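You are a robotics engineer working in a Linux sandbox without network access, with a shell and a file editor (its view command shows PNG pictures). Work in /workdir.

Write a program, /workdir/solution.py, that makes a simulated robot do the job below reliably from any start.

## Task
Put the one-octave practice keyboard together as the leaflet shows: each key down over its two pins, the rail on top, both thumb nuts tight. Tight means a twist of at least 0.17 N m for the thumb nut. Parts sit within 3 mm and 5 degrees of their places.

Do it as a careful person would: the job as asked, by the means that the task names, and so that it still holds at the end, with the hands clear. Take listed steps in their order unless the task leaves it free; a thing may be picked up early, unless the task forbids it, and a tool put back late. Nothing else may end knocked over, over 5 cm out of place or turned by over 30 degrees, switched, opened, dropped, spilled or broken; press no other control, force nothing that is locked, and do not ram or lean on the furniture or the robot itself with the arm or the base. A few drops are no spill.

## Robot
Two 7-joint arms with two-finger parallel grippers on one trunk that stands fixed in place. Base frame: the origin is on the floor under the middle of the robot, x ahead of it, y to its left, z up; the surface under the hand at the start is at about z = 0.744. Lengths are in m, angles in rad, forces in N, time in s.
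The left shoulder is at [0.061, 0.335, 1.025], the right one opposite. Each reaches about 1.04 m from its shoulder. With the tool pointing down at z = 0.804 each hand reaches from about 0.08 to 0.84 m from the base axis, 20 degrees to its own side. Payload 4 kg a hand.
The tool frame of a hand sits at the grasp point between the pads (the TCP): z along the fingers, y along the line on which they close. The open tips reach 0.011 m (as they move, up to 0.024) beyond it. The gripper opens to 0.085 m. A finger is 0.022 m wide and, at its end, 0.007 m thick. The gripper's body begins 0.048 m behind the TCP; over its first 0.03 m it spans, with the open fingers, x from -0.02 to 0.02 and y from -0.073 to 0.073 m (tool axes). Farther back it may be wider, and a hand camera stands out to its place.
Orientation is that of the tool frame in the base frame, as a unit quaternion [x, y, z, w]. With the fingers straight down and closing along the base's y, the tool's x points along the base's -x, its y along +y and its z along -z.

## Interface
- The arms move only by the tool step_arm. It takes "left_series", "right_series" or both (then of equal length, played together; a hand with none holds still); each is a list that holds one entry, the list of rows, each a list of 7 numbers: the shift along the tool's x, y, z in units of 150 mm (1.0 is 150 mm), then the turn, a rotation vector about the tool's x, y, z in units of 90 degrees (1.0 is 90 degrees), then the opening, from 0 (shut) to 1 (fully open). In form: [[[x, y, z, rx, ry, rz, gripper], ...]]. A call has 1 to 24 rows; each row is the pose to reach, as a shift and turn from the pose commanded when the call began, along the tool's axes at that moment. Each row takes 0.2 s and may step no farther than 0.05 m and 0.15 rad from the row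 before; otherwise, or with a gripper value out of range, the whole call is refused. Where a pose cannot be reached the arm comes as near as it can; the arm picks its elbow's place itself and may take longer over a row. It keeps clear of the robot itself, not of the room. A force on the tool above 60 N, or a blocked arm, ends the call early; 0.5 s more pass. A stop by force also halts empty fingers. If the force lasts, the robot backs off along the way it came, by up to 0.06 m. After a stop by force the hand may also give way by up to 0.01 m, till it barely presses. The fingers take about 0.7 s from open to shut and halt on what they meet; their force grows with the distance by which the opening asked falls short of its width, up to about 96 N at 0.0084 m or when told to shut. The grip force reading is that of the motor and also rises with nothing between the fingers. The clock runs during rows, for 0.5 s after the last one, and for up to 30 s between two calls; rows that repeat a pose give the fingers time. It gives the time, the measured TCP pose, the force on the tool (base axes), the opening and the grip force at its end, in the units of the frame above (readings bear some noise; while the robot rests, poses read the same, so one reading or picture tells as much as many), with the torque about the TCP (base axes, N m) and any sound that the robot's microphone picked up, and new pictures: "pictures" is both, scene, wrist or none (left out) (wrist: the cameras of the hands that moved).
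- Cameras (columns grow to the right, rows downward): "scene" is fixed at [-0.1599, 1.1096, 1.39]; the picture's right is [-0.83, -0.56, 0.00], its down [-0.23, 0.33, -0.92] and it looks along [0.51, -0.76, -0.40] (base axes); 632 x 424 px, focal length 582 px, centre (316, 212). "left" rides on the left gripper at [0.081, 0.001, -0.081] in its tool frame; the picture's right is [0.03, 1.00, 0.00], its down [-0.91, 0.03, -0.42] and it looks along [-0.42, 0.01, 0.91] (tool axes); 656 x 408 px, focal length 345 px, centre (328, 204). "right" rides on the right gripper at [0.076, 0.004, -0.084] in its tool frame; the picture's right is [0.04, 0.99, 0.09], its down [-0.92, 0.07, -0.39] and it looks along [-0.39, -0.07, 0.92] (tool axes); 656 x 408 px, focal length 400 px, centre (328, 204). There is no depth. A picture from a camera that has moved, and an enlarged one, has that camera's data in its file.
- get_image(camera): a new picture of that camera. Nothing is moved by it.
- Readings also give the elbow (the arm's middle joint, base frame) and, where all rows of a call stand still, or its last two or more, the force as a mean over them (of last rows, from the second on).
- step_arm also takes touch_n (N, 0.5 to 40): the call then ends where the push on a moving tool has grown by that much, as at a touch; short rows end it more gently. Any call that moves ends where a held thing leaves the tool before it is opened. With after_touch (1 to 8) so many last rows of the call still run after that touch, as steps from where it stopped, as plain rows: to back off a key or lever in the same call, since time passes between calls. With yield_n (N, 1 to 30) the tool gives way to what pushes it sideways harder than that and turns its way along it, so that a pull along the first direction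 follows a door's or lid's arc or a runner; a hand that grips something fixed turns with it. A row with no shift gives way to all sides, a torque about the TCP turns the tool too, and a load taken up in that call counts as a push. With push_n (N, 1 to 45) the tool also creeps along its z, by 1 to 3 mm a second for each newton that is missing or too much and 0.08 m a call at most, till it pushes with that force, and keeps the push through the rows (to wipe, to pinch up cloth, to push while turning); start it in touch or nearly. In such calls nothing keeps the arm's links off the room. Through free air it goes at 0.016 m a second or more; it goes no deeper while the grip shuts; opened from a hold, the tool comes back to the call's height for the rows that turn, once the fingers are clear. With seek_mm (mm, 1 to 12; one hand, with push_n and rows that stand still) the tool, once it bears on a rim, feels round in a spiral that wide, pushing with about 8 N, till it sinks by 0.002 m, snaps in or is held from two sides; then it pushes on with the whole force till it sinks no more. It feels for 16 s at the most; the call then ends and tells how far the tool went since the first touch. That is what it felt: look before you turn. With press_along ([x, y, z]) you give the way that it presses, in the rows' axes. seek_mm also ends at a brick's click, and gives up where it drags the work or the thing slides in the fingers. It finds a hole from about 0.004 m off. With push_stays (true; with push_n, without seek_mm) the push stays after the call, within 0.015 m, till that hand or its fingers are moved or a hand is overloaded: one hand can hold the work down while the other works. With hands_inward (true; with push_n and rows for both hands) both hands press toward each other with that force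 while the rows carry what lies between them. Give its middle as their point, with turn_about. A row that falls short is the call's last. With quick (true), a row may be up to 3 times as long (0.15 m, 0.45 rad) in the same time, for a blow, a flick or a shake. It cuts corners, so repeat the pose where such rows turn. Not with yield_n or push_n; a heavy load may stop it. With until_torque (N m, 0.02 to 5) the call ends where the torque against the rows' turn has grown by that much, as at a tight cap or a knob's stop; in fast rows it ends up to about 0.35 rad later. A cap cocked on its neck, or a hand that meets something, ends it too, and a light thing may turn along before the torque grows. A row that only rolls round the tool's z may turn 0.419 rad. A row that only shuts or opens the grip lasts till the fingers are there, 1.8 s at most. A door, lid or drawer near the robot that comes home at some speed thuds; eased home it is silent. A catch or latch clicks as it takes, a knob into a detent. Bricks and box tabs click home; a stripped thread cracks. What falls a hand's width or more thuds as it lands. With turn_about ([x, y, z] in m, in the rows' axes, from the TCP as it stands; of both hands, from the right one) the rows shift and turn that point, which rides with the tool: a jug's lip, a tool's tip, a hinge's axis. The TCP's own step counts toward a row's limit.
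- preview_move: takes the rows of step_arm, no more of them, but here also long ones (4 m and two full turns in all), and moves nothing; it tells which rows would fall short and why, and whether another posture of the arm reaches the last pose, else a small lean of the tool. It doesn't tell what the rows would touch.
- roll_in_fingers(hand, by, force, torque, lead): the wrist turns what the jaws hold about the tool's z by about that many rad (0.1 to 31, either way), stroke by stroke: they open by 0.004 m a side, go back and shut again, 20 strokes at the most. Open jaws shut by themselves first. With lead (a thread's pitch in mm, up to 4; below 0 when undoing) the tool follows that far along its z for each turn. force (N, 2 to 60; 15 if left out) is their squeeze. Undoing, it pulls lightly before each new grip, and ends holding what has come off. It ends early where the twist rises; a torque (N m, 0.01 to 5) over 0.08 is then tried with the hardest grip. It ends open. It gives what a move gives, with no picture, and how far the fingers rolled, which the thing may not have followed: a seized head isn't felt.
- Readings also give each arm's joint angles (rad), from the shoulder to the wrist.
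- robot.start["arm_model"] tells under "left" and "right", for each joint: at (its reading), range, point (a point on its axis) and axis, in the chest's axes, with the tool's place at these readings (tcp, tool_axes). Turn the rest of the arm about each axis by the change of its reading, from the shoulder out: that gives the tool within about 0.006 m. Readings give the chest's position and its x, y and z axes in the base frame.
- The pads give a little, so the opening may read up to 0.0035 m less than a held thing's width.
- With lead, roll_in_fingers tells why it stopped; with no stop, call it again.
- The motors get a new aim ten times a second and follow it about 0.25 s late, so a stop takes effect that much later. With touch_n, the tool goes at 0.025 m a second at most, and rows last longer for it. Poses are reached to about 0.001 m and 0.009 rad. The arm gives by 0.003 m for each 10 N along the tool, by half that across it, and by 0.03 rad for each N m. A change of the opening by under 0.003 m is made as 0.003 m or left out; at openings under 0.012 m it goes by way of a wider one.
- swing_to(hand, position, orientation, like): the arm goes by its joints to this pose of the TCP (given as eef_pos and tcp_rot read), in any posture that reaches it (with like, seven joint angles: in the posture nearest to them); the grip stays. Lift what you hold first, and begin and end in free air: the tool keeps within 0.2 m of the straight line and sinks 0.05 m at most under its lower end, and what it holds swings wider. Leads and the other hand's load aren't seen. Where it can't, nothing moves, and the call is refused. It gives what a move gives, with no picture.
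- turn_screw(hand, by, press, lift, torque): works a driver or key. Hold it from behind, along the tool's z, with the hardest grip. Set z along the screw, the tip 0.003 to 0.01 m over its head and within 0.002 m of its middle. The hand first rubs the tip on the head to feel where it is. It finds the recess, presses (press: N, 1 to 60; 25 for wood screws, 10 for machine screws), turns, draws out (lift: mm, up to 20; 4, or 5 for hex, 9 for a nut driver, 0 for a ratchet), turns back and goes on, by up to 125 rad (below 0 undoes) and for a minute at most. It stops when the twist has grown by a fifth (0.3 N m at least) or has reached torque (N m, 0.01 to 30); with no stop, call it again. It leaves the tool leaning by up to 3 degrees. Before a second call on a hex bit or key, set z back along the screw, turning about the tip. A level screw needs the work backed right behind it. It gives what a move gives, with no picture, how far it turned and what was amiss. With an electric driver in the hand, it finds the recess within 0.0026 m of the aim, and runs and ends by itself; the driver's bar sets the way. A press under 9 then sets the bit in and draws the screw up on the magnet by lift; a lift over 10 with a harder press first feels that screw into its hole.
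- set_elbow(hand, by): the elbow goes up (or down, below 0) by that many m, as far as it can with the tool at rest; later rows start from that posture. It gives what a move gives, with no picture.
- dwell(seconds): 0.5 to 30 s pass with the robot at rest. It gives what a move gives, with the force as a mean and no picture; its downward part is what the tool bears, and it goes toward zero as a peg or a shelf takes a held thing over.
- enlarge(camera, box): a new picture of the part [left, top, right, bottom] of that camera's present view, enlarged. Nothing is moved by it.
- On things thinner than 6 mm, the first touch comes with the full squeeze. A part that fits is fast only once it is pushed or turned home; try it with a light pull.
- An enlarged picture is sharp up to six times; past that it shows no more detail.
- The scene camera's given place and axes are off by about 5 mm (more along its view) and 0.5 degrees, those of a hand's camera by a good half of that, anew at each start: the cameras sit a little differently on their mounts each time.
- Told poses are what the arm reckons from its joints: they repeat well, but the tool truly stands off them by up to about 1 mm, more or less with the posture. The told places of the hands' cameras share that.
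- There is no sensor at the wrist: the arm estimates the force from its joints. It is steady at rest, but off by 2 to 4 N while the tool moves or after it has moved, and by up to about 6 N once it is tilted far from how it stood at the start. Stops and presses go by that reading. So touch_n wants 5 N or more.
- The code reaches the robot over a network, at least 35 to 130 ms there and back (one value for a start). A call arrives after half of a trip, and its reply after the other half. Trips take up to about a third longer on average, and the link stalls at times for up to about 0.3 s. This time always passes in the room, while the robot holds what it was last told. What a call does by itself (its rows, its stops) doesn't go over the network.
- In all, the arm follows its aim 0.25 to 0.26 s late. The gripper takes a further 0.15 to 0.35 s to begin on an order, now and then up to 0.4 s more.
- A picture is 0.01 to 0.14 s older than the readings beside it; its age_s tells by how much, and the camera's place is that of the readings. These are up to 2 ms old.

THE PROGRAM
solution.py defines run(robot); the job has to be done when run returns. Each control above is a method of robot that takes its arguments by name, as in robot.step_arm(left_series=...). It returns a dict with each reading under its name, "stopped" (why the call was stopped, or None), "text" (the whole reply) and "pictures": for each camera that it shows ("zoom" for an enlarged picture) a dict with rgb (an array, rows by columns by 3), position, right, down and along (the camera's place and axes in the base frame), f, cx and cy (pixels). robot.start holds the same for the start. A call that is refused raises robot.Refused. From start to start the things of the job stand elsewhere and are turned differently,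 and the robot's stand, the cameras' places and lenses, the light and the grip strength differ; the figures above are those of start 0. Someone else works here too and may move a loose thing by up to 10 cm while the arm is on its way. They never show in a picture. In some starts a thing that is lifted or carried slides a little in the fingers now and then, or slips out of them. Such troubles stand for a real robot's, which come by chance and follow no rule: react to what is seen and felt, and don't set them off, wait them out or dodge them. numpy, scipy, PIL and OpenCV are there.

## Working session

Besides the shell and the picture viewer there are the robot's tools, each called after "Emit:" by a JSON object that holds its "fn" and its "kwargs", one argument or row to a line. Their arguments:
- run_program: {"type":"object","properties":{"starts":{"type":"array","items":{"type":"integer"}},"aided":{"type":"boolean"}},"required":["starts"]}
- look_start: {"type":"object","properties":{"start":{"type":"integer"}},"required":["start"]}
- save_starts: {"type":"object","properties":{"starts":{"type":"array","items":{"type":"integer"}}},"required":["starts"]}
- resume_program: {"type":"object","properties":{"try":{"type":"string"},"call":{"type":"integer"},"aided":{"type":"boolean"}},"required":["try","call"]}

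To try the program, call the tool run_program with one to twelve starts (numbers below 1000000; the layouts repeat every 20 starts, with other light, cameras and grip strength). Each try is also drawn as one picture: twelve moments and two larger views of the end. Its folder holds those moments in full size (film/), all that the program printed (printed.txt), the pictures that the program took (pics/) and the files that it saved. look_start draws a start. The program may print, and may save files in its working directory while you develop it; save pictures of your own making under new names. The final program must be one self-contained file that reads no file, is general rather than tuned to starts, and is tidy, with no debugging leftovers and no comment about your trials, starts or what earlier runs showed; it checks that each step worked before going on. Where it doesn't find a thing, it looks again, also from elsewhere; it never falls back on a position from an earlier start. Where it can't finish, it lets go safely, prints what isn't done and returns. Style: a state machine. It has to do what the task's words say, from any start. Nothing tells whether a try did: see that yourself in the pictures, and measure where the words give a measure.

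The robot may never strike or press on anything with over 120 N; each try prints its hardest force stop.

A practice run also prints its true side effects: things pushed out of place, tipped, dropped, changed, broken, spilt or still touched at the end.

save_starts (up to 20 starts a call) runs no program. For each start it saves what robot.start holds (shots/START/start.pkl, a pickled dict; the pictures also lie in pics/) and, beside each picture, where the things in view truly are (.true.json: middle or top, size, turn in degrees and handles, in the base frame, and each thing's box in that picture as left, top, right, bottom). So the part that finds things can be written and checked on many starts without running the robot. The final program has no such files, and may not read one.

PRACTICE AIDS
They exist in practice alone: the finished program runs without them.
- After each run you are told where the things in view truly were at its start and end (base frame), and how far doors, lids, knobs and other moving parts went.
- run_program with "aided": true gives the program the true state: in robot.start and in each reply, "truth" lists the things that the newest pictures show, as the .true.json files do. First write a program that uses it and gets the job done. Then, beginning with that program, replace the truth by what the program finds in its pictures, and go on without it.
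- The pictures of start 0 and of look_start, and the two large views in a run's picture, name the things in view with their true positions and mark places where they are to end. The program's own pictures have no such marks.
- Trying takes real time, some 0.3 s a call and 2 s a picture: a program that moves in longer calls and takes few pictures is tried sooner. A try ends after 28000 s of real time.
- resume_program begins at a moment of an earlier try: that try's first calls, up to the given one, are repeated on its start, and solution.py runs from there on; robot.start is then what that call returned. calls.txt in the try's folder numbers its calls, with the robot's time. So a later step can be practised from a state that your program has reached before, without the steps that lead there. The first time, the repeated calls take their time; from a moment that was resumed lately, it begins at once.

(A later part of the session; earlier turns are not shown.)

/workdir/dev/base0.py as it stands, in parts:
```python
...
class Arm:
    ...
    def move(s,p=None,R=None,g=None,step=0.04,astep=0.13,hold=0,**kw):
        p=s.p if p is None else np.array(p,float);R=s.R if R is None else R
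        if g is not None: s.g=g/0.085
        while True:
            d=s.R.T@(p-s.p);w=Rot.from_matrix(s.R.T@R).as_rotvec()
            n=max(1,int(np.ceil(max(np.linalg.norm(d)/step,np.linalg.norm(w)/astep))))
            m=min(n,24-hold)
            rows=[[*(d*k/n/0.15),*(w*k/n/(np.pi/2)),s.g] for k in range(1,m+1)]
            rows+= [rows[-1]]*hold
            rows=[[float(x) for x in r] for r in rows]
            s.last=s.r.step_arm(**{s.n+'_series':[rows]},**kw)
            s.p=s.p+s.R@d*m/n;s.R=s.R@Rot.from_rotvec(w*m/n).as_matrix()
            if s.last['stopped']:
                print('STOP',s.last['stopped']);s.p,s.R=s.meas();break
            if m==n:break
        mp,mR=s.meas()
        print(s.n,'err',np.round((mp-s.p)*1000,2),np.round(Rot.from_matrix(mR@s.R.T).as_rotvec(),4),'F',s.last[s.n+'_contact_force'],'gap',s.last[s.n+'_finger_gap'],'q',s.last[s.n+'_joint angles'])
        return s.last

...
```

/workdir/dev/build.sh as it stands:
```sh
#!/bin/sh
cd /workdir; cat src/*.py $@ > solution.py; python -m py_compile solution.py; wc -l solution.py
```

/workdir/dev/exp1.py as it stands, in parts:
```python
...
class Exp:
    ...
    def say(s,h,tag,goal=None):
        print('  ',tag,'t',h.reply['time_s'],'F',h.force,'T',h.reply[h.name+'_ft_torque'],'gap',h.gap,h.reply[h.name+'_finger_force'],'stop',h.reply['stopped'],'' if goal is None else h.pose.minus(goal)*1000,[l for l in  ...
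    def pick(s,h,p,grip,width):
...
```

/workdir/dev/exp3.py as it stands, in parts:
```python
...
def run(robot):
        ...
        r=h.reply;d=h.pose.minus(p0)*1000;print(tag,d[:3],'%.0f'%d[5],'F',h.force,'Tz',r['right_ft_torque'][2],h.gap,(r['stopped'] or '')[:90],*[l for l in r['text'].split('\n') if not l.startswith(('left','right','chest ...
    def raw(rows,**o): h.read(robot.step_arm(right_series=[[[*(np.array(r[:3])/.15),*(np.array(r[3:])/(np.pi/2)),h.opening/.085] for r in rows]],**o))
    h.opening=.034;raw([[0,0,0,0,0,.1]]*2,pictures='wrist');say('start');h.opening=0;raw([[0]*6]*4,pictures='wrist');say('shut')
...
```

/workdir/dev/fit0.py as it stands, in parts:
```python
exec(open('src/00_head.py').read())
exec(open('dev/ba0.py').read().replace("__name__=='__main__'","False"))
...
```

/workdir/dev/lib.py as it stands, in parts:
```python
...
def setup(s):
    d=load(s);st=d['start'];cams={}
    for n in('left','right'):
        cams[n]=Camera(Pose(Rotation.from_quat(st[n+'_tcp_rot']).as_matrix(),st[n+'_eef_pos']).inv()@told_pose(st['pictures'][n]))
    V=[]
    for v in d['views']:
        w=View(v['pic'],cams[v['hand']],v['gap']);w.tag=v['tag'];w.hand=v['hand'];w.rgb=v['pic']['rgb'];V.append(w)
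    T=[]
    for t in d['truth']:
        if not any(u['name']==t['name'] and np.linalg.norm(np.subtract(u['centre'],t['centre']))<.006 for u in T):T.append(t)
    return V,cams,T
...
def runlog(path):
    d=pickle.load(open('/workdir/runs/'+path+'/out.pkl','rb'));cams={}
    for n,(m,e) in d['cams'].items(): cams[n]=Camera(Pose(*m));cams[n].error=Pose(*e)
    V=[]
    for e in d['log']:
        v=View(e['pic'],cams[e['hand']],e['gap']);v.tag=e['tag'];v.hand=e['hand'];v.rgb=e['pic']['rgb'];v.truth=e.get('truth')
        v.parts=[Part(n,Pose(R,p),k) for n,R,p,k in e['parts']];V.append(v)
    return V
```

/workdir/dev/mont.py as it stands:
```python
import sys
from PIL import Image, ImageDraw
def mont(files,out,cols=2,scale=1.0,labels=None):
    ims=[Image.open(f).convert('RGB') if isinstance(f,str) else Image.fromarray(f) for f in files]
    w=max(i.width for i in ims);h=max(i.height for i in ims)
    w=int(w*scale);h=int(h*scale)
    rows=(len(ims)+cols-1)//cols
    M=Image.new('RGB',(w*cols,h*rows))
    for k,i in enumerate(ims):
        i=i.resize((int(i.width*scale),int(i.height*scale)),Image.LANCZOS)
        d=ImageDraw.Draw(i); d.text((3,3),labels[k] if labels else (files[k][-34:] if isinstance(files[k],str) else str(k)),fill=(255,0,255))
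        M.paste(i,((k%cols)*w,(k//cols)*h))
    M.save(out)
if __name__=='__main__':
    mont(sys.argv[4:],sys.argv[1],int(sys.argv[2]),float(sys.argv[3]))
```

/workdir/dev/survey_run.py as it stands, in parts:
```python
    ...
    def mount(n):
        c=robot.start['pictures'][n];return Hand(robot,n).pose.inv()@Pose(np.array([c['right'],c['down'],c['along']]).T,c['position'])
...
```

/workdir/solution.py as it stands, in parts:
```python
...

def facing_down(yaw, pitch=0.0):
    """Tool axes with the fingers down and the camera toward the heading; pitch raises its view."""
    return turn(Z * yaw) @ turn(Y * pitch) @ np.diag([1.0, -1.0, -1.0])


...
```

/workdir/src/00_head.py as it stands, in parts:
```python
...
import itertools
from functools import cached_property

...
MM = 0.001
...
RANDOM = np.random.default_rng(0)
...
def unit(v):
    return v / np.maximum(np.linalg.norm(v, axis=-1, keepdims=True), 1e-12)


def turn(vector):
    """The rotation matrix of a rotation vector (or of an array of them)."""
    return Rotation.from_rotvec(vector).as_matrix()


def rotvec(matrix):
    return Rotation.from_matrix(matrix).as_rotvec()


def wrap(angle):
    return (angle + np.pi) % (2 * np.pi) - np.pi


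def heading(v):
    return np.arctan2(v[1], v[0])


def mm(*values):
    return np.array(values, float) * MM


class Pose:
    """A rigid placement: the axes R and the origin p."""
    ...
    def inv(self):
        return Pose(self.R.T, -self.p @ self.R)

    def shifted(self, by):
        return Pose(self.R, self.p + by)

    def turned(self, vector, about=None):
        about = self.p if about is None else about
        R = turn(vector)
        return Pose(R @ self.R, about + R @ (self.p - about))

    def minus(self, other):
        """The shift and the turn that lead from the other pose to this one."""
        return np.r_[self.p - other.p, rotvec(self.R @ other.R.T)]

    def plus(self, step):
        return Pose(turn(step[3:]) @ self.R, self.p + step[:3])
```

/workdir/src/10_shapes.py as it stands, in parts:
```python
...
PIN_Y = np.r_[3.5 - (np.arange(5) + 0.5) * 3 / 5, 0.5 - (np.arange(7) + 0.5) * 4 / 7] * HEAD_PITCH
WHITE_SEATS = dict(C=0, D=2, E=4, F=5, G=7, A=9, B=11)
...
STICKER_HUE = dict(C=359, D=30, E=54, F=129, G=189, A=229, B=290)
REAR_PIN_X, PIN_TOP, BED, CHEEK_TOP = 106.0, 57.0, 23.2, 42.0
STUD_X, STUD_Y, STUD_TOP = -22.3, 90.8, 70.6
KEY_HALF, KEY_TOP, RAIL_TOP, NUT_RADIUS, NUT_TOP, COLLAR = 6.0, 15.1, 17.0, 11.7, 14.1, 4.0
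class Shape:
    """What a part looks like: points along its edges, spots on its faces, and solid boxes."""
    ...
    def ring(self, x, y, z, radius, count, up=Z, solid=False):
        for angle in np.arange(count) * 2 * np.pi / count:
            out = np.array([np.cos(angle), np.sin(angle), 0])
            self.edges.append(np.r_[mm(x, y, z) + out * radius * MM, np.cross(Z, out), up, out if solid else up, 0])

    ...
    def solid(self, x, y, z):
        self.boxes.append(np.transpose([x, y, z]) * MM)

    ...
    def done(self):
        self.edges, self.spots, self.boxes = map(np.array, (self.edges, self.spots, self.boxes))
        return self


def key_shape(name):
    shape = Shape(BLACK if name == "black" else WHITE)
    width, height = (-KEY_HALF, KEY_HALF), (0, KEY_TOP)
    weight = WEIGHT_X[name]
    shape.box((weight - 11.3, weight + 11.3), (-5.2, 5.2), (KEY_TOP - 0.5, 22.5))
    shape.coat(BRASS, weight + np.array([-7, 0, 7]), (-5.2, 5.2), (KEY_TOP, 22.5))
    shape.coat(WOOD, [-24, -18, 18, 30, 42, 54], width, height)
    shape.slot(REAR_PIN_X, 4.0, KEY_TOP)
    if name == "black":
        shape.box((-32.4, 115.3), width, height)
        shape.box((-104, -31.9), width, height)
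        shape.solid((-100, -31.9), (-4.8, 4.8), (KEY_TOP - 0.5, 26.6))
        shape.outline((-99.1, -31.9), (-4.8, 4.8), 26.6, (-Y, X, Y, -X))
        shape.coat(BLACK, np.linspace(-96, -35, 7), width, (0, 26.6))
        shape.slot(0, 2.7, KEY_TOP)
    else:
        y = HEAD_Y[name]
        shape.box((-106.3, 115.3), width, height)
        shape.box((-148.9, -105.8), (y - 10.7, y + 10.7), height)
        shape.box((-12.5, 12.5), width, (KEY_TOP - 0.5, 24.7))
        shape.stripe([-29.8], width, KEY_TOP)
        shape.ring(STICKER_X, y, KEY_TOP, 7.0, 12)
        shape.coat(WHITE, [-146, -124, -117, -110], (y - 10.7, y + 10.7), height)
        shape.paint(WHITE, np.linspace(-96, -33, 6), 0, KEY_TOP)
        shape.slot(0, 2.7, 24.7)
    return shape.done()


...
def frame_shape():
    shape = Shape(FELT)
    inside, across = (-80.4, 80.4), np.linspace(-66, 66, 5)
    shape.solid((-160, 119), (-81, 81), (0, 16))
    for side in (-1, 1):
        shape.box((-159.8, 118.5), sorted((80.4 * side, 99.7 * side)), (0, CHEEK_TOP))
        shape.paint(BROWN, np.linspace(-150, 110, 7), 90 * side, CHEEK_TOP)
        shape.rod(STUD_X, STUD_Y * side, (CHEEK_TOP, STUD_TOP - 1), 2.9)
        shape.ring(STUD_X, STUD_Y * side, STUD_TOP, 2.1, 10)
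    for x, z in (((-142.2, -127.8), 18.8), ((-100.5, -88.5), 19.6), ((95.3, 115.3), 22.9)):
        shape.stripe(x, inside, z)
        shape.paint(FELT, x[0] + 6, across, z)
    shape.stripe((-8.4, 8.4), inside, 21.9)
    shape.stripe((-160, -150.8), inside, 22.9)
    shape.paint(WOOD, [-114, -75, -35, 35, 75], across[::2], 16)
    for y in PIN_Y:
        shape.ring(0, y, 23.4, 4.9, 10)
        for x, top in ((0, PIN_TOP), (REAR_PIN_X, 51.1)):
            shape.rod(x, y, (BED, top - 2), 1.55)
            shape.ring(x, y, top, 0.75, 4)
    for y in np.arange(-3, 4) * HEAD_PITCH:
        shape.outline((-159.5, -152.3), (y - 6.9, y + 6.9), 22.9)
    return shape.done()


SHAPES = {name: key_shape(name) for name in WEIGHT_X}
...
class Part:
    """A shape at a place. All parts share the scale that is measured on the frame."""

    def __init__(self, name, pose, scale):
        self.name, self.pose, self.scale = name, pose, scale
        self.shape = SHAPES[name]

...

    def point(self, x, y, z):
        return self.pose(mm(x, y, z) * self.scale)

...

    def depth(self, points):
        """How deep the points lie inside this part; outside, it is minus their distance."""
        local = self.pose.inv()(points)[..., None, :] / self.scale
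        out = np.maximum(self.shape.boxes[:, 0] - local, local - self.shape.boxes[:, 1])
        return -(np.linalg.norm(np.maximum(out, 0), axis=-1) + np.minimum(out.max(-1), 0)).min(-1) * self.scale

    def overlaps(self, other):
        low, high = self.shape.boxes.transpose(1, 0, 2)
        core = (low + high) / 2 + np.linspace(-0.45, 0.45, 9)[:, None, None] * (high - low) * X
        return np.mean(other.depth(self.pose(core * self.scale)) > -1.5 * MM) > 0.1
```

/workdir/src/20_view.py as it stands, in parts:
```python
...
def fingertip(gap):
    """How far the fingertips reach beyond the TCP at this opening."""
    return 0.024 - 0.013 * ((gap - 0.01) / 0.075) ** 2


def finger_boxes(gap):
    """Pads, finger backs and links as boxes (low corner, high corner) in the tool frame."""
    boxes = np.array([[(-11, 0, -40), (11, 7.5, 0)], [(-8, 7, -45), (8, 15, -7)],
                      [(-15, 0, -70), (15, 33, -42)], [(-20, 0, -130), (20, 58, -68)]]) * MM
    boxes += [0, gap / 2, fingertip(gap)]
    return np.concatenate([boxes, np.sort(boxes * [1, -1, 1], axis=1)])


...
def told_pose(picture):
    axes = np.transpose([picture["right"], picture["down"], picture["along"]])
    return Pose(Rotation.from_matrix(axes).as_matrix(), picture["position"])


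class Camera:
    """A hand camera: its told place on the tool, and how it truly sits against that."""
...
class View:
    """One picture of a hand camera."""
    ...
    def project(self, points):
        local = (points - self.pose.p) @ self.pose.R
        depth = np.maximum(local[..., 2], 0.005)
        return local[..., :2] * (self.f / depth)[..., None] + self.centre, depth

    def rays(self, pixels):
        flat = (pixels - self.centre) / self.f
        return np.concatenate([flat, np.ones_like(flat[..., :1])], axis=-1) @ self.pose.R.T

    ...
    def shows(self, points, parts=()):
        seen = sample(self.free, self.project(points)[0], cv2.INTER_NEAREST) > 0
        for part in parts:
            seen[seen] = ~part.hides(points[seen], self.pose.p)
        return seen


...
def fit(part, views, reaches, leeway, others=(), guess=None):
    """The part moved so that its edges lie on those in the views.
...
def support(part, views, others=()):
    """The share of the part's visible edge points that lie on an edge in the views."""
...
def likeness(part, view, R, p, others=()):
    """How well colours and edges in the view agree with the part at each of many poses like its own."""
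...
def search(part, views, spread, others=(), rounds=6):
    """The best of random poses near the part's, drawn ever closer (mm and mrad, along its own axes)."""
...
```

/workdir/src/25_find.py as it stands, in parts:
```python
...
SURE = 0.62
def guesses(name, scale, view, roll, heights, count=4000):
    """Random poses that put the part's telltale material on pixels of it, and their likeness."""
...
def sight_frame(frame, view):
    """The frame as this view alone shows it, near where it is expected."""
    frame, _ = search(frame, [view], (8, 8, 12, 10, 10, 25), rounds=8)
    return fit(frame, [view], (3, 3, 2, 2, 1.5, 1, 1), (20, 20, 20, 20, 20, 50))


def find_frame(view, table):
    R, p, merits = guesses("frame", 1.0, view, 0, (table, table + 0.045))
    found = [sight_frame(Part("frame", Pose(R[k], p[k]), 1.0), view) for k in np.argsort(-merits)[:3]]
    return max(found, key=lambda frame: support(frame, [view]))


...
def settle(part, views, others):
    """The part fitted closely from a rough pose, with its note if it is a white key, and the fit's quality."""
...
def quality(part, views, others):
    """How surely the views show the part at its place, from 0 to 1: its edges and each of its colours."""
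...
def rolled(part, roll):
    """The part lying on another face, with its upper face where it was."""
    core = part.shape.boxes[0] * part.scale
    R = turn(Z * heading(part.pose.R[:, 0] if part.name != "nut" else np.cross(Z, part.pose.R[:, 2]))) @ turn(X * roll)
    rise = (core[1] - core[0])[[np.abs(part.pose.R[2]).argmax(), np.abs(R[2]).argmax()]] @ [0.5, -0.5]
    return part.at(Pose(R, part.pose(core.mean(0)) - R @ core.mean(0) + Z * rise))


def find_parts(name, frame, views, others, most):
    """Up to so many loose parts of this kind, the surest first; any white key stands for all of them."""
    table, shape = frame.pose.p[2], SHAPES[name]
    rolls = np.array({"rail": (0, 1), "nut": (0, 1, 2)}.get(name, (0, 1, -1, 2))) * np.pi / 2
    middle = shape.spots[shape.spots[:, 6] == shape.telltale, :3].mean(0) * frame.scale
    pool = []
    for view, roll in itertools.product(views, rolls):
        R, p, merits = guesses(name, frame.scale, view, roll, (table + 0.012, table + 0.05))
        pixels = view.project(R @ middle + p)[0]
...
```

View /workdir/pics/a.png

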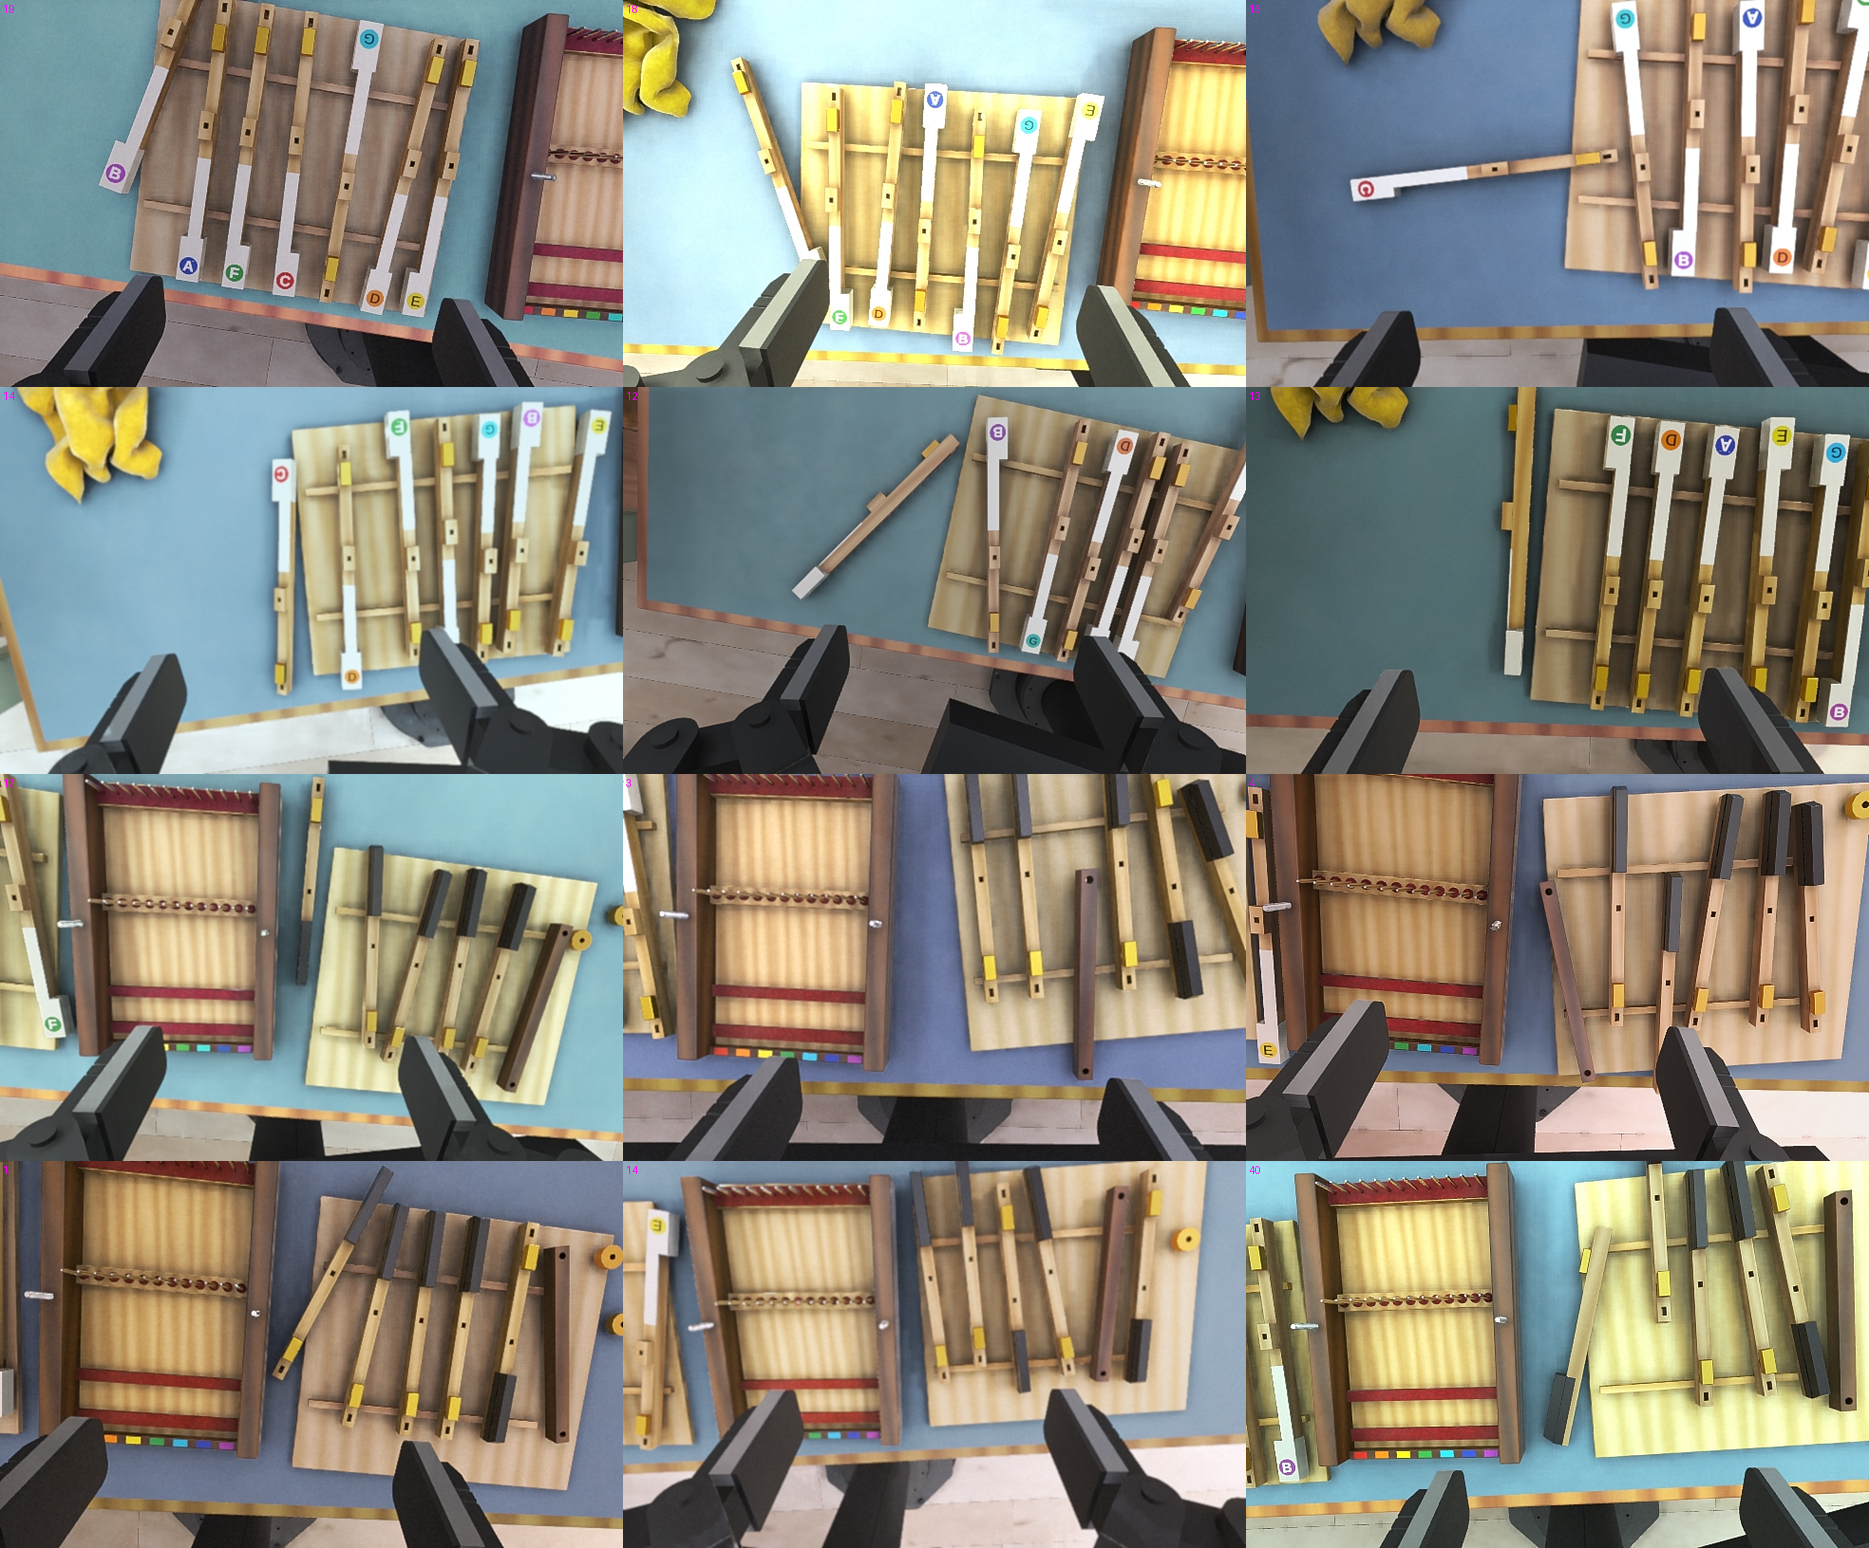

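```bash
cd /workdir && python - <<'EOF'
s=open('src/10_shapes.py').read()
s=s.replace("REAR_PIN_X, PIN_TOP, BED, CHEEK_TOP = 106.0, 57.0, 23.2, 42.0","REAR_PIN_X, PIN_TOP, BED, CHEEK_TOP = 106.0, 57.0, 24.3, 42.0")
s=s.replace('''        return self


def key_shape''','''        return self

    def joined(self, other, pose):
        """This shape with the colours and the solids of another one that sits on it."""
        both = Shape(self.telltale)
        both.edges = self.edges
        both.spots = np.r_[self.spots, np.c_[pose(other.spots[:, :3]), other.spots[:, 3:6] @ pose.R.T, other.spots[:, 6]]]
        both.boxes = np.r_[self.boxes, np.sort(pose(other.boxes), axis=1)]
        return both

    @cached_property
    def skin(self):
        return surface_points(self.boxes)


def surface_points(boxes, spacing=4 * MM):
    points = []
    for low, high in boxes:
        grid = np.stack(np.meshgrid(*(np.linspace(a, b, int((b - a) / spacing) + 2) for a, b in zip(low, high))), -1)
        points.append(grid[((grid == low) | (grid == high)).any(-1)])
    return np.concatenate(points)


def box_distance(points, boxes):
    """How far each point is from the nearest of the boxes; below 0 inside one."""
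    out = np.maximum(boxes[:, 0] - points[..., None, :], points[..., None, :] - boxes[:, 1])
    return (np.linalg.norm(np.maximum(out, 0), axis=-1) + np.minimum(out.max(-1), 0)).min(-1)


def key_shape''')
s=s.replace('''        shape.ring(STUD_X, STUD_Y * side, STUD_TOP, 2.1, 10)
''','''        shape.ring(STUD_X, STUD_Y * side, STUD_TOP, 2.1, 10)
        shape.solid((STUD_X - 2.1, STUD_X + 2.1), (STUD_Y * side - 2.1, STUD_Y * side + 2.1), (CHEEK_TOP, STUD_TOP))
''').replace('''            shape.ring(x, y, top, 0.75, 4)
''','''            shape.ring(x, y, top, 0.75, 4)
            shape.solid((x - 1.2, x + 1.2), (y - 1.2, y + 1.2), (16, top))
''')
a=s.index('    def __init__(self, name, pose, scale)');b=s.index('    def point(self')
s=s[:a]+'''    def __init__(self, name, pose, scale, shape=None):
        self.name, self.pose, self.scale, self.shape = name, pose, scale, shape or SHAPES[name]

    def at(self, pose):
        return Part(self.name, pose, self.scale, self.shape)

    @cached_property
    def skin(self):
        return self.pose(self.shape.skin * self.scale)

'''+s[b:]
a=s.index('    def depth(self')
s=s[:a]+'''    def overlaps(self, other):
        low, high = self.shape.boxes.transpose(1, 0, 2)
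        core = (low + high) / 2 + np.linspace(-0.45, 0.45, 9)[:, None, None] * (high - low) * X
        core = (other.pose.inv() @ self.pose)(core * self.scale)
        return np.mean(box_distance(core, other.shape.boxes * other.scale) < 1.5 * MM) > 0.15


'''
open('src/10_shapes.py','w').write(s)

s=open('src/25_find.py').read()
a=s.index('def find_parts')
s=s[:a]+'''def squared_up(part):
    """A nut or the rail with its axes chosen the usual way; both look the same in several."""
    R = part.pose.R
    if part.name == "nut":
        axis = Z * np.sign(R[2, 2]) if abs(R[2, 2]) > 0.985 else R[:, 2]
        level = unit(np.cross(Z, axis) + 1e-6 * X)
        R = np.transpose([level, np.cross(axis, level), axis])
    elif part.name == "rail" and R[2, 2] < -0.7:
        R = R @ turn(X * np.pi)
    middle = part.shape.boxes[0].mean(0) * part.scale
    return part.at(Pose(R, part.pose(middle) - R @ middle))


def find_parts(name, frame, views, others, most):
    """Up to so many loose parts of one kind (any white key stands for all), and doubtful sightings of more."""
    table, shape, solids = frame.pose.p[2], SHAPES[name], [frame] + others
    rolls = np.array({"rail": (0, 1), "nut": (0, 1, 2)}.get(name, (0, 1, -1, 2))) * np.pi / 2
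    middle = shape.spots[shape.spots[:, 6] == shape.telltale, :3].mean(0) * frame.scale
    pool = []
    for view, roll in itertools.product(views, rolls):
        R, p, merits = guesses(name, frame.scale, view, roll, (table + 0.012, table + 0.07))
        pixels = view.project(R @ middle + p)[0]
        while merits.max() > 0.28:
            k = merits.argmax()
            pool.append((merits[k] * (1.7 if roll == 0 else 1), Part(name, Pose(R[k], p[k]), frame.scale), view, pixels[k]))
            merits[np.linalg.norm(pixels - pixels[k], axis=1) < 14] = 0
    sure, doubtful = [], []
    for _, part, view, pixel in sorted(pool, key=lambda entry: -entry[0])[:400]:
        if len(sure) >= most or len(doubtful) >= 12:
            break
        if any(np.linalg.norm(view.project(thing.pose(middle))[0] - pixel) < 16 for thing in sure):
            continue
        ray = view.rays(pixel)
        p = part.pose.p + np.outer(np.arange(0.005, 0.085, 0.002) + table - part.pose(middle)[2], ray / ray[2])
        R = np.repeat(part.pose.R[None], len(p), axis=0)
        best = sum(likeness(part, view, R, p) for view in views).argmax()
        part = part.at(Pose(R[best], p[best]))
        if any(part.overlaps(thing, 0.5) for thing in sure + solids):
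            continue
        part, value = settle(part, views, solids)
        if value > 0.3 and (part.pose.R[2, 2] < 0.9 or value < 0.72):
            on_each_face = [settle(rolled(part, roll), views, solids) for roll in rolls]
            part, value = max([(part, value)] + on_each_face, key=lambda entry: entry[1])
        if not any(part.overlaps(thing, 0.15) for thing in sure + solids) and part.skin[:, 2].min() > table - 0.006:
            part.value = value
            if value > SURE:
                sure.append(squared_up(part))
                sure[-1].value = value
            else:
                doubtful.append((value, part))
    return sure, [part for value, part in sorted(doubtful, key=lambda entry: -entry[0]) if value > 0.35]


'''
open('src/25_find.py','w').write(s)
s=open('src/10_shapes.py').read()
s=s.replace("def overlaps(self, other):\n",'def overlaps(self, other, share):\n        """Whether more than that share of this part\'s core lies in the other part."""\n').replace("< 1.5 * MM) > 0.15","< 1.5 * MM) > share")
open('src/10_shapes.py','w').write(s)
s=open('src/00_head.py').read()
s=s.replace("from functools","from collections import Counter, namedtuple\nfrom enum import Enum\nfrom functools")
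open('src/00_head.py','w').write(s)
EOF
cat > src/30_hand.py <<'EOF'
# ------------------------------------------------------------------------------------------- hands

WRIST = 0.31
WIDEST = 0.085


class Setback(Exception):
    """Something did not go as expected, and the robot has to take stock again."""


def facing_down(yaw, pitch=0.0):
    """Tool axes with the fingers down and the camera toward the heading; pitch raises its view."""
    return turn(Z * yaw) @ turn(Y * pitch) @ np.diag([1.0, -1.0, -1.0])


class Hand:
    """One arm with its gripper and camera."""

    def __init__(self, robot, name):
        self.robot, self.name = robot, name
        self.side = 1 if name == "left" else -1
        self.shoulder = np.add(robot.start["arm_model"][name]["point"][1], robot.start["chest position"])
        self.home = Pose(facing_down(0), self.shoulder + [0.3, 0.215 * self.side, 0.055])
        self.read(robot.start)
        self.camera = Camera(self.pose.inv() @ told_pose(robot.start["pictures"][name]))
        self.opening, self.gripping = WIDEST, False

    def read(self, reply):
        self.reply = reply
        self.pose = self.aim = Pose(Rotation.from_quat(reply[self.name + "_tcp_rot"]).as_matrix(),
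                                    reply[self.name + "_eef_pos"])
        self.gap = reply[self.name + "_finger_gap"]
        self.roll = reply[self.name + "_joint angles"][6]

    def stretch(self, pose):
        return np.linalg.norm(pose(-Z * WRIST) - self.shoulder)

    def reaches(self, pose, stretch=0.71):
        """Whether the arm gets there with its elbow up and bent."""
        length = self.stretch(pose)
        if not 0.25 < length < stretch:
            return False
        along = (pose(-Z * WRIST) - self.shoulder) / length
        bend = np.arccos((0.314 ** 2 + length ** 2 - 0.421 ** 2) / (2 * 0.314 * length))
        forearm = along * np.cos(bend) - unit(Z - along * along[2]) * np.sin(bend)
        return forearm @ pose.R[:, 2] > np.cos(1.95)

    def play(self, poses, **options):
        """Runs through the poses in one call, and tells whether the tool got to the last one."""
        steps = [self.aim.inv() @ pose for pose in poses]
        rows = [[*step.p / 0.15, *rotvec(step.R) / (np.pi / 2), np.clip(self.opening / WIDEST, 0, 1)] for step in steps]
        self.read(self.robot.step_arm(**{self.name + "_series": [np.array(rows).tolist()]}, **options))
        miss = self.pose.minus(poses[-1])
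        arrived = not self.reply["stopped"] and np.linalg.norm(miss[:3]) < 0.003 and np.linalg.norm(miss[3:]) < 0.02
        if arrived and "push_n" not in options:
            self.aim = poses[-1].plus(0.35 * miss)
        if self.gripping and (self.gap < self.opening + 0.002 or "left the tool" in (self.reply["stopped"] or "")):
            self.gripping = False
            raise Setback("it slipped out of the fingers")
        return arrived

    def path(self, goals, stride):
        """Poses along straight ways through the goals, turning the way round that the wrist allows."""
        poses, start, roll = [], self.aim, self.roll
        for goal in goals:
            q = Rotation.from_matrix(goal.R @ start.R.T).as_quat()
            spin = wrap(2 * np.arctan2(q[2], q[3]))
            swept = wrap(heading(goal(-Z * WRIST) - self.shoulder) - heading(start(-Z * WRIST) - self.shoulder))
            if abs(spin) > 0.6 and abs(roll - self.side * (spin - swept)) > np.pi:
                spin += self.side * np.copysign(2 * np.pi, roll - self.side * (spin - swept))
            tilt = rotvec(turn(-Z * spin) @ goal.R @ start.R.T)
            count = int(max(np.linalg.norm(goal.p - start.p) / stride, (abs(spin) + np.linalg.norm(tilt)) / 0.12)) + 1
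            for t in np.arange(1, count + 1) / count:
                R = turn(Z * spin * t) @ turn(tilt * t) @ start.R
                wrist_straight = (R - (1 - t) * start.R - t * goal.R)[:, 2] * [WRIST, WRIST, 0]
                pose = Pose(R, start.p + (goal.p - start.p) * t + wrist_straight)
                step = pose.minus(poses[-1] if poses else start)
                poses += [pose.plus(-step / 2), pose] if np.linalg.norm(step[:3]) > 0.045 else [pose]
            start, roll = goal, roll - self.side * (spin - swept)
        return poses

    def move(self, *goals, stride=0.03, **options):
        poses = self.path(goals, stride)
        return all(self.play(poses[k:k + 24], **options) for k in range(0, len(poses), 24))

    def go(self, *goals, stride=0.03):
        """A move through free air that has to succeed; the arm changes its posture if need be."""
        for goal in goals:
            if np.abs(goal.minus(self.aim)).max() < 1e-4 or self.move(goal, stride=stride):
                continue
            if self.reply["stopped"]:
                raise Setback(self.reply["stopped"])
            if not self.move(goal, stride=stride):
                self.read(self.robot.swing_to(hand=self.name, position=goal.p.tolist(),
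                                              orientation=Rotation.from_matrix(goal.R).as_quat().tolist()))
                if not self.move(goal, stride=stride):
                    raise Setback("the arm does not get there")

    def feel(self, goal, force=8):
        """Moves slowly until the goal or a touch, and gives the distance that is left."""
        self.move(goal, stride=0.005, touch_n=force)
        return np.linalg.norm(self.pose.p - goal.p)

    def set_fingers(self, opening):
        self.opening, self.gripping = opening, False
        self.play([self.aim] * 4)

    def squeeze(self, width):
        self.set_fingers(width - 0.0065)
        self.gripping = abs(self.gap - width) < 0.003
        return self.gripping

    def snap(self):
        self.play([self.aim], pictures="wrist")
        pictures = self.reply["pictures"] or self.robot.get_image(camera=self.name)["pictures"]
        return View(pictures[self.name], self.camera, self.gap)

    def viewpoint(self, target, distance, yaw, pitch=-0.3):
        """A pose within reach from which the camera shows the target."""
        R = facing_down(yaw, pitch)
        pose = Pose(R, target - R @ self.camera.mount(unit(Z - 0.1 * Y) * distance))
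        toward_shoulder = unit(np.cross(target - self.shoulder, Z))
        leaning = (pose.turned(toward_shoulder * angle, target) for angle in sorted(np.arange(-0.4, 0.8, 0.05), key=abs))
        return next((pose for pose in leaning if self.reaches(pose, 0.69)), None)


EOF
cat > src/40_grips.py <<'EOF'
# ---------------------------------------------------------------------------------- choosing grips

Grip = namedtuple("Grip", "tool middle width")          # the tool and the fingertips' middle in the part's frame
Plan = namedtuple("Plan", "cost part hand grip taking opening seat")
PITCHES = (0, -0.15, 0.15, -0.3, 0.3, -0.45, 0.45, -0.6)
HAND_BOXES = np.array([[(-45, -64, -330), (45, 64, -78)], [(40, -35, -125), (108, 35, -62)]]) * MM


def hand_boxes(opening):
    return np.r_[HAND_BOXES, finger_boxes(opening)]


def is_clear(tool, opening, points, ground, room=1.2 * MM):
    """Whether the hand keeps off the points and the ground. The rounded backs of the fingers need no room."""
    boxes = hand_boxes(opening)
    lowest = tool.p[2] + (boxes * tool.R[2]).min(1).sum(1)
    if lowest[:2].min() < ground + 0.025 or lowest.min() < ground + 0.7 * MM:
        return False
    points = tool.inv()(points)
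    points = points[(points[:, 2] < fingertip(opening) + room) & (np.abs(points[:, 1]) < 0.11)]
    points = points[np.abs(points[:, 0]) < np.where(points[:, 2] < -0.06, 0.11, 0.022)]
    return (box_distance(points, boxes) > -0.5 * MM).all() and (box_distance(points, boxes[[2, 6]]) > room).all()


def bar_grips(part, quarters, best_x):
    """Grips across a key or the rail from so many quarter turns off its top, with their costs."""
    boxes = part.shape.boxes * part.scale
    front, rear = boxes[:, 0, 0].min(), boxes[:, 1, 0].max()
    for x, quarter in itertools.product(np.r_[np.linspace(front + 6 * MM, rear - 6 * MM, 24), best_x], quarters):
        across = 1 + quarter % 2
        under_pads = np.clip(x + mm(-14, 0, 14), front, rear)
        cuts = [boxes[(boxes[:, 0, 0] <= at) & (at <= boxes[:, 1, 0])] for at in under_pads]
        widths = [np.ptp(cut[:, :, across]) for cut in cuts]
        if np.ptp(widths) > 0.1 * MM:
            continue
        middle = (cuts[1][:, 0].min(0) + cuts[1][:, 1].max(0)) / 2
        middle = np.array([x, middle[1], middle[2] if across == 2 else boxes[0, 1, 2] / 2 + 0.5 * MM])
        for way, pitch in itertools.product((1, -1), PITCHES):
            R = turn(X * quarter * np.pi / 2) @ facing_down(heading(X * way), pitch)
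            cost = abs(x * way - best_x) * 15 if part.name == "rail" else abs(x - best_x) * 15 + 0.6 * (way < 0)
            yield cost + 3 * abs(pitch), Grip(Pose(R, middle - R[:, 2] * fingertip(widths[1])), middle, widths[1])


def nut_grips(part, pitches):
    """Grips across the nut's head, with their costs."""
    width = 2 * NUT_RADIUS * MM * part.scale
    for yaw, pitch, shy in itertools.product(np.arange(12) * np.pi / 6, pitches, mm(0, 2, 5.5)):
        R, middle = facing_down(yaw, pitch), mm(0, 0, (COLLAR + NUT_TOP) / 2) * part.scale
        tool = Pose(R, middle + R[:, 2] * (3.5 * MM - fingertip(width)) + part.pose.R[2] * shy)
        yield 3 * abs(pitch) + 0.1 * abs(wrap(yaw)) + 250 * shy, Grip(tool, middle, width)


def seating_grips(part):
    """The grips with which the part can be set in its place."""
    if part.name == "nut":
        return nut_grips(part, np.arange(-6, 7) * 0.15)
    return bar_grips(part, [0], 0.025 if part.name == "rail" else 0.035)


def release_height(tool, width, frame):
    """How far above this pose the hand can open without touching the keyboard, or None."""
    near = frame.skin[np.linalg.norm(frame.skin - tool.p, axis=1) < 0.2]
    clear = (up for up in np.arange(0, 18, 0.5) * MM
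             if is_clear(tool.shifted(Z * up), width + 0.005, near, frame.pose.p[2], 0.8 * MM)
             and is_clear(tool.shifted(Z * up), width, near, frame.pose.p[2], 0.8 * MM))
    return next(clear, None)


def usable_seat(hand, part, grip, seats, frame):
    """Of the equal seats (in the frame's own axes) one in which the hand can set the part, or None."""
    for seat in sorted(seats, key=lambda seat: -np.trace(frame.pose.R @ seat.R @ part.pose.R.T)):
        tool = frame.pose @ seat @ grip.tool
        if hand.reaches(tool) and hand.reaches(tool.shifted(Z * 0.07)):
            if release_height(tool, grip.width, frame) is not None:
                return seat
    return None


def ways_to_take(part, grips, hands, obstacles, variety):
    """Plans to take the part from where it lies, the cheapest first. The jaws may come at a slant."""
    points = np.concatenate([part.skin] + [thing.skin for thing in obstacles])
    points = points[box_distance(part.pose.inv()(points), part.shape.boxes) < 0.16]
    ground = part.skin[:, 2].min()
    slants = [0] if part.name == "nut" else [0, -0.2, 0.2, -0.4, 0.4]
    options = [(cost + 5 * abs(slant) + narrow + variety * RANDOM.random(), grip, slant, spare)
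               for cost, grip in grips if part.pose.R[2] @ grip.tool.R[:, 2] < -0.4
               for slant in slants for spare, narrow in ((0.011, 0), (0.007, 0.5), (0.0045, 1.5))]
    for cost, grip, slant, spare in sorted(options, key=lambda option: option[0]):
        taking = grip.tool.turned(X * slant, grip.middle)
        tool, opening = part.pose @ taking, grip.width + spare + 0.012 * abs(slant)
        able = [hand for hand in hands if hand.reaches(tool) and hand.reaches(tool.shifted(Z * 0.09))]
        if able and is_clear(tool, opening, points, ground):
            for hand in sorted(able, key=lambda hand: hand.stretch(tool)):
                yield Plan(cost, part, hand, grip, taking, opening, None)


def plan_direct(part, seats, hands, frame, others, variety):
    """A plan to take the part and seat it with one grip, or None."""
    for plan in ways_to_take(part, seating_grips(part), hands, [frame] + others, variety):
        seat = usable_seat(plan.hand, part, plan.grip, seats, frame)
        if seat is not None:
            return plan._replace(seat=seat)
    return None


def plan_hand_over(giving, taker, seats, frame):
    """A plan for the other hand to take the part, with the part where the two hands meet; or None."""
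    giver, place = giving.hand, np.array([min(frame.pose.p[0] - 0.06, 0.44), 0, frame.pose.p[2] + 0.15])
    in_the_way = giving.grip.tool(surface_points(hand_boxes(giving.grip.width + 0.012), 10 * MM))
    turns = [turn(Z * yaw) @ turn(X * roll) for yaw in np.arange(12) * np.pi / 6 for roll in np.arange(16) * np.pi / 8]
    for cost, grip in sorted(seating_grips(giving.part), key=lambda option: option[0]):
        if box_distance(grip.tool.inv()(in_the_way), hand_boxes(grip.width + 0.016)).min() < 0.05:
            continue
        seat = usable_seat(taker, giving.part, grip, seats, frame)
        pointing = np.transpose([giving.grip.tool.R[:, 2], grip.tool.R[:, 2]])
        easy = np.transpose([-0.7 * Z - Y * giver.side, -0.7 * Z - Y * taker.side])
        for R in sorted(turns, key=lambda R: -np.sum(R @ pointing * easy))[:8] if seat else ():
            part = giving.part.at(Pose(R, place - R @ (grip.middle + giving.grip.middle) / 2))
            tools = part.pose @ giving.grip.tool, part.pose @ grip.tool
            apart = (tools[0](-Z * WRIST) - tools[1](-Z * WRIST))[1] * giver.side > 0.25
            if apart and giver.reaches(tools[0]) and taker.reaches(tools[1]):
                return Plan(cost, part, taker, grip, grip.tool, grip.width + 0.016, seat)
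    return None


def plan_tip_over(plan, frame, others):
    """Where to set a nut down again so that it lies a quarter turn nearer to upright, or None."""
    nut, points = plan.part, np.concatenate([thing.skin for thing in [frame] + others])
    hinge, middle, ground = (nut.pose @ plan.grip.tool).R[:, 1], nut.pose(plan.grip.middle), nut.skin[:, 2].min()
    for way in (1, -1):
        tipped = nut.at(nut.pose.turned(hinge * way * np.pi / 2, middle))
        rest = tipped.pose.shifted(Z * (ground - tipped.skin[:, 2].min()))
        tool = rest @ plan.grip.tool
        if rest.R[2, 2] > nut.pose.R[2, 2] + 0.7 and plan.hand.reaches(tool) and is_clear(tool, plan.opening, points, ground):
            return rest
    return None


EOF
cat > src/50_job.py <<'EOF'
# ----------------------------------------------------------------------------------------- the job

Step = namedtuple("Step", "title name seats guide_top")
State = Enum("State", "CALIBRATE SURVEY CHOOSE TAKE HAND_OVER SET_DOWN SEAT CHECK PRESS TIGHTEN INSPECT RECOVER END")
CARRY_HEIGHT = 0.092
NUT_TORQUE = 0.4
NUT_PITCH = 1.0
SETBACKS_PER_STEP = 8


def leaflet(scale):
    """The steps in the leaflet's order. A step's seats are equal poses of its part on the frame."""
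    def seats(x, y, z, yaws=(0,)):
        return [Pose(turn(Z * yaw), mm(x, y, z) * scale) for yaw in yaws]

    steps = []
    for note, seat in WHITE_SEATS.items():
        steps.append(Step(f"key {note}", note, seats(0, PIN_Y[seat], BED), PIN_TOP))
        if note not in "CF":
            steps.append(Step(f"black key left of {note}", "black", seats(0, PIN_Y[seat - 1], BED), PIN_TOP))
    steps.append(Step("rail", "rail", seats(STUD_X, 0, CHEEK_TOP, (-np.pi / 2, np.pi / 2)), STUD_TOP))
    for side, y in (("right", -STUD_Y), ("left", STUD_Y)):
        steps.append(Step(f"{side} thumb nut", "nut", seats(STUD_X, y, THREAD_TOP, np.arange(12) * np.pi / 6), STUD_TOP))
    return steps


def misfit(part, seat):
    """How far the part's ends are off a seat (in the base frame): along it, across it and upward."""
    ends = np.outer(part.shape.boxes[0, :, 0] * part.scale, X)
    offsets = (seat.inv() @ part.pose)(ends) - ends
    if part.name == "nut":
        offsets[:, :2] = offsets.mean(0)[:2]
    return np.abs(offsets).max(0)


class Assembly:
    """The state machine. Each state is a method that does one thing and returns the next state."""

    def __init__(self, robot):
        self.robot = robot
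        self.hands = [Hand(robot, "left"), Hand(robot, "right")]
        self.frame = self.level = None
        self.steps = leaflet(1.0)
        self.done, self.setbacks = 0, 0
        self.loose = []
        self.plan = self.next_plan = self.rest = self.last_seen = None

    def run(self):
        state = State.CALIBRATE
        while state is not State.END:
            state = self.advance(state)

    def advance(self, state):
        try:
            return getattr(self, state.name.lower())()
        except (Setback, self.robot.Refused) as setback:
            print(f"{self.step.title}, {state.name}: {setback}")
            self.setbacks += 1
            return State.RECOVER if self.setbacks <= SETBACKS_PER_STEP + 2 else State.END

    @property
    def step(self):
        return self.steps[min(self.done, len(self.steps) - 1)]

    def other(self, hand):
        return self.hands[hand is self.hands[0]]

    # Moving about and looking

    def raised(self, tool, load):
        """The pose lifted so far that the fingers and the load (points in the tool frame) pass over everything."""
        lowest = tool(np.r_[load, [[0, 0, 0.032]]])[:, 2].min()
        return tool.shifted(Z * max(0, self.frame.pose.p[2] + CARRY_HEIGHT - lowest))

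    def travel(self, hand, goal, load=np.zeros((0, 3))):
        """Goes up and over to the goal, or to above it if it is low. The way keeps in front of the leaflet."""
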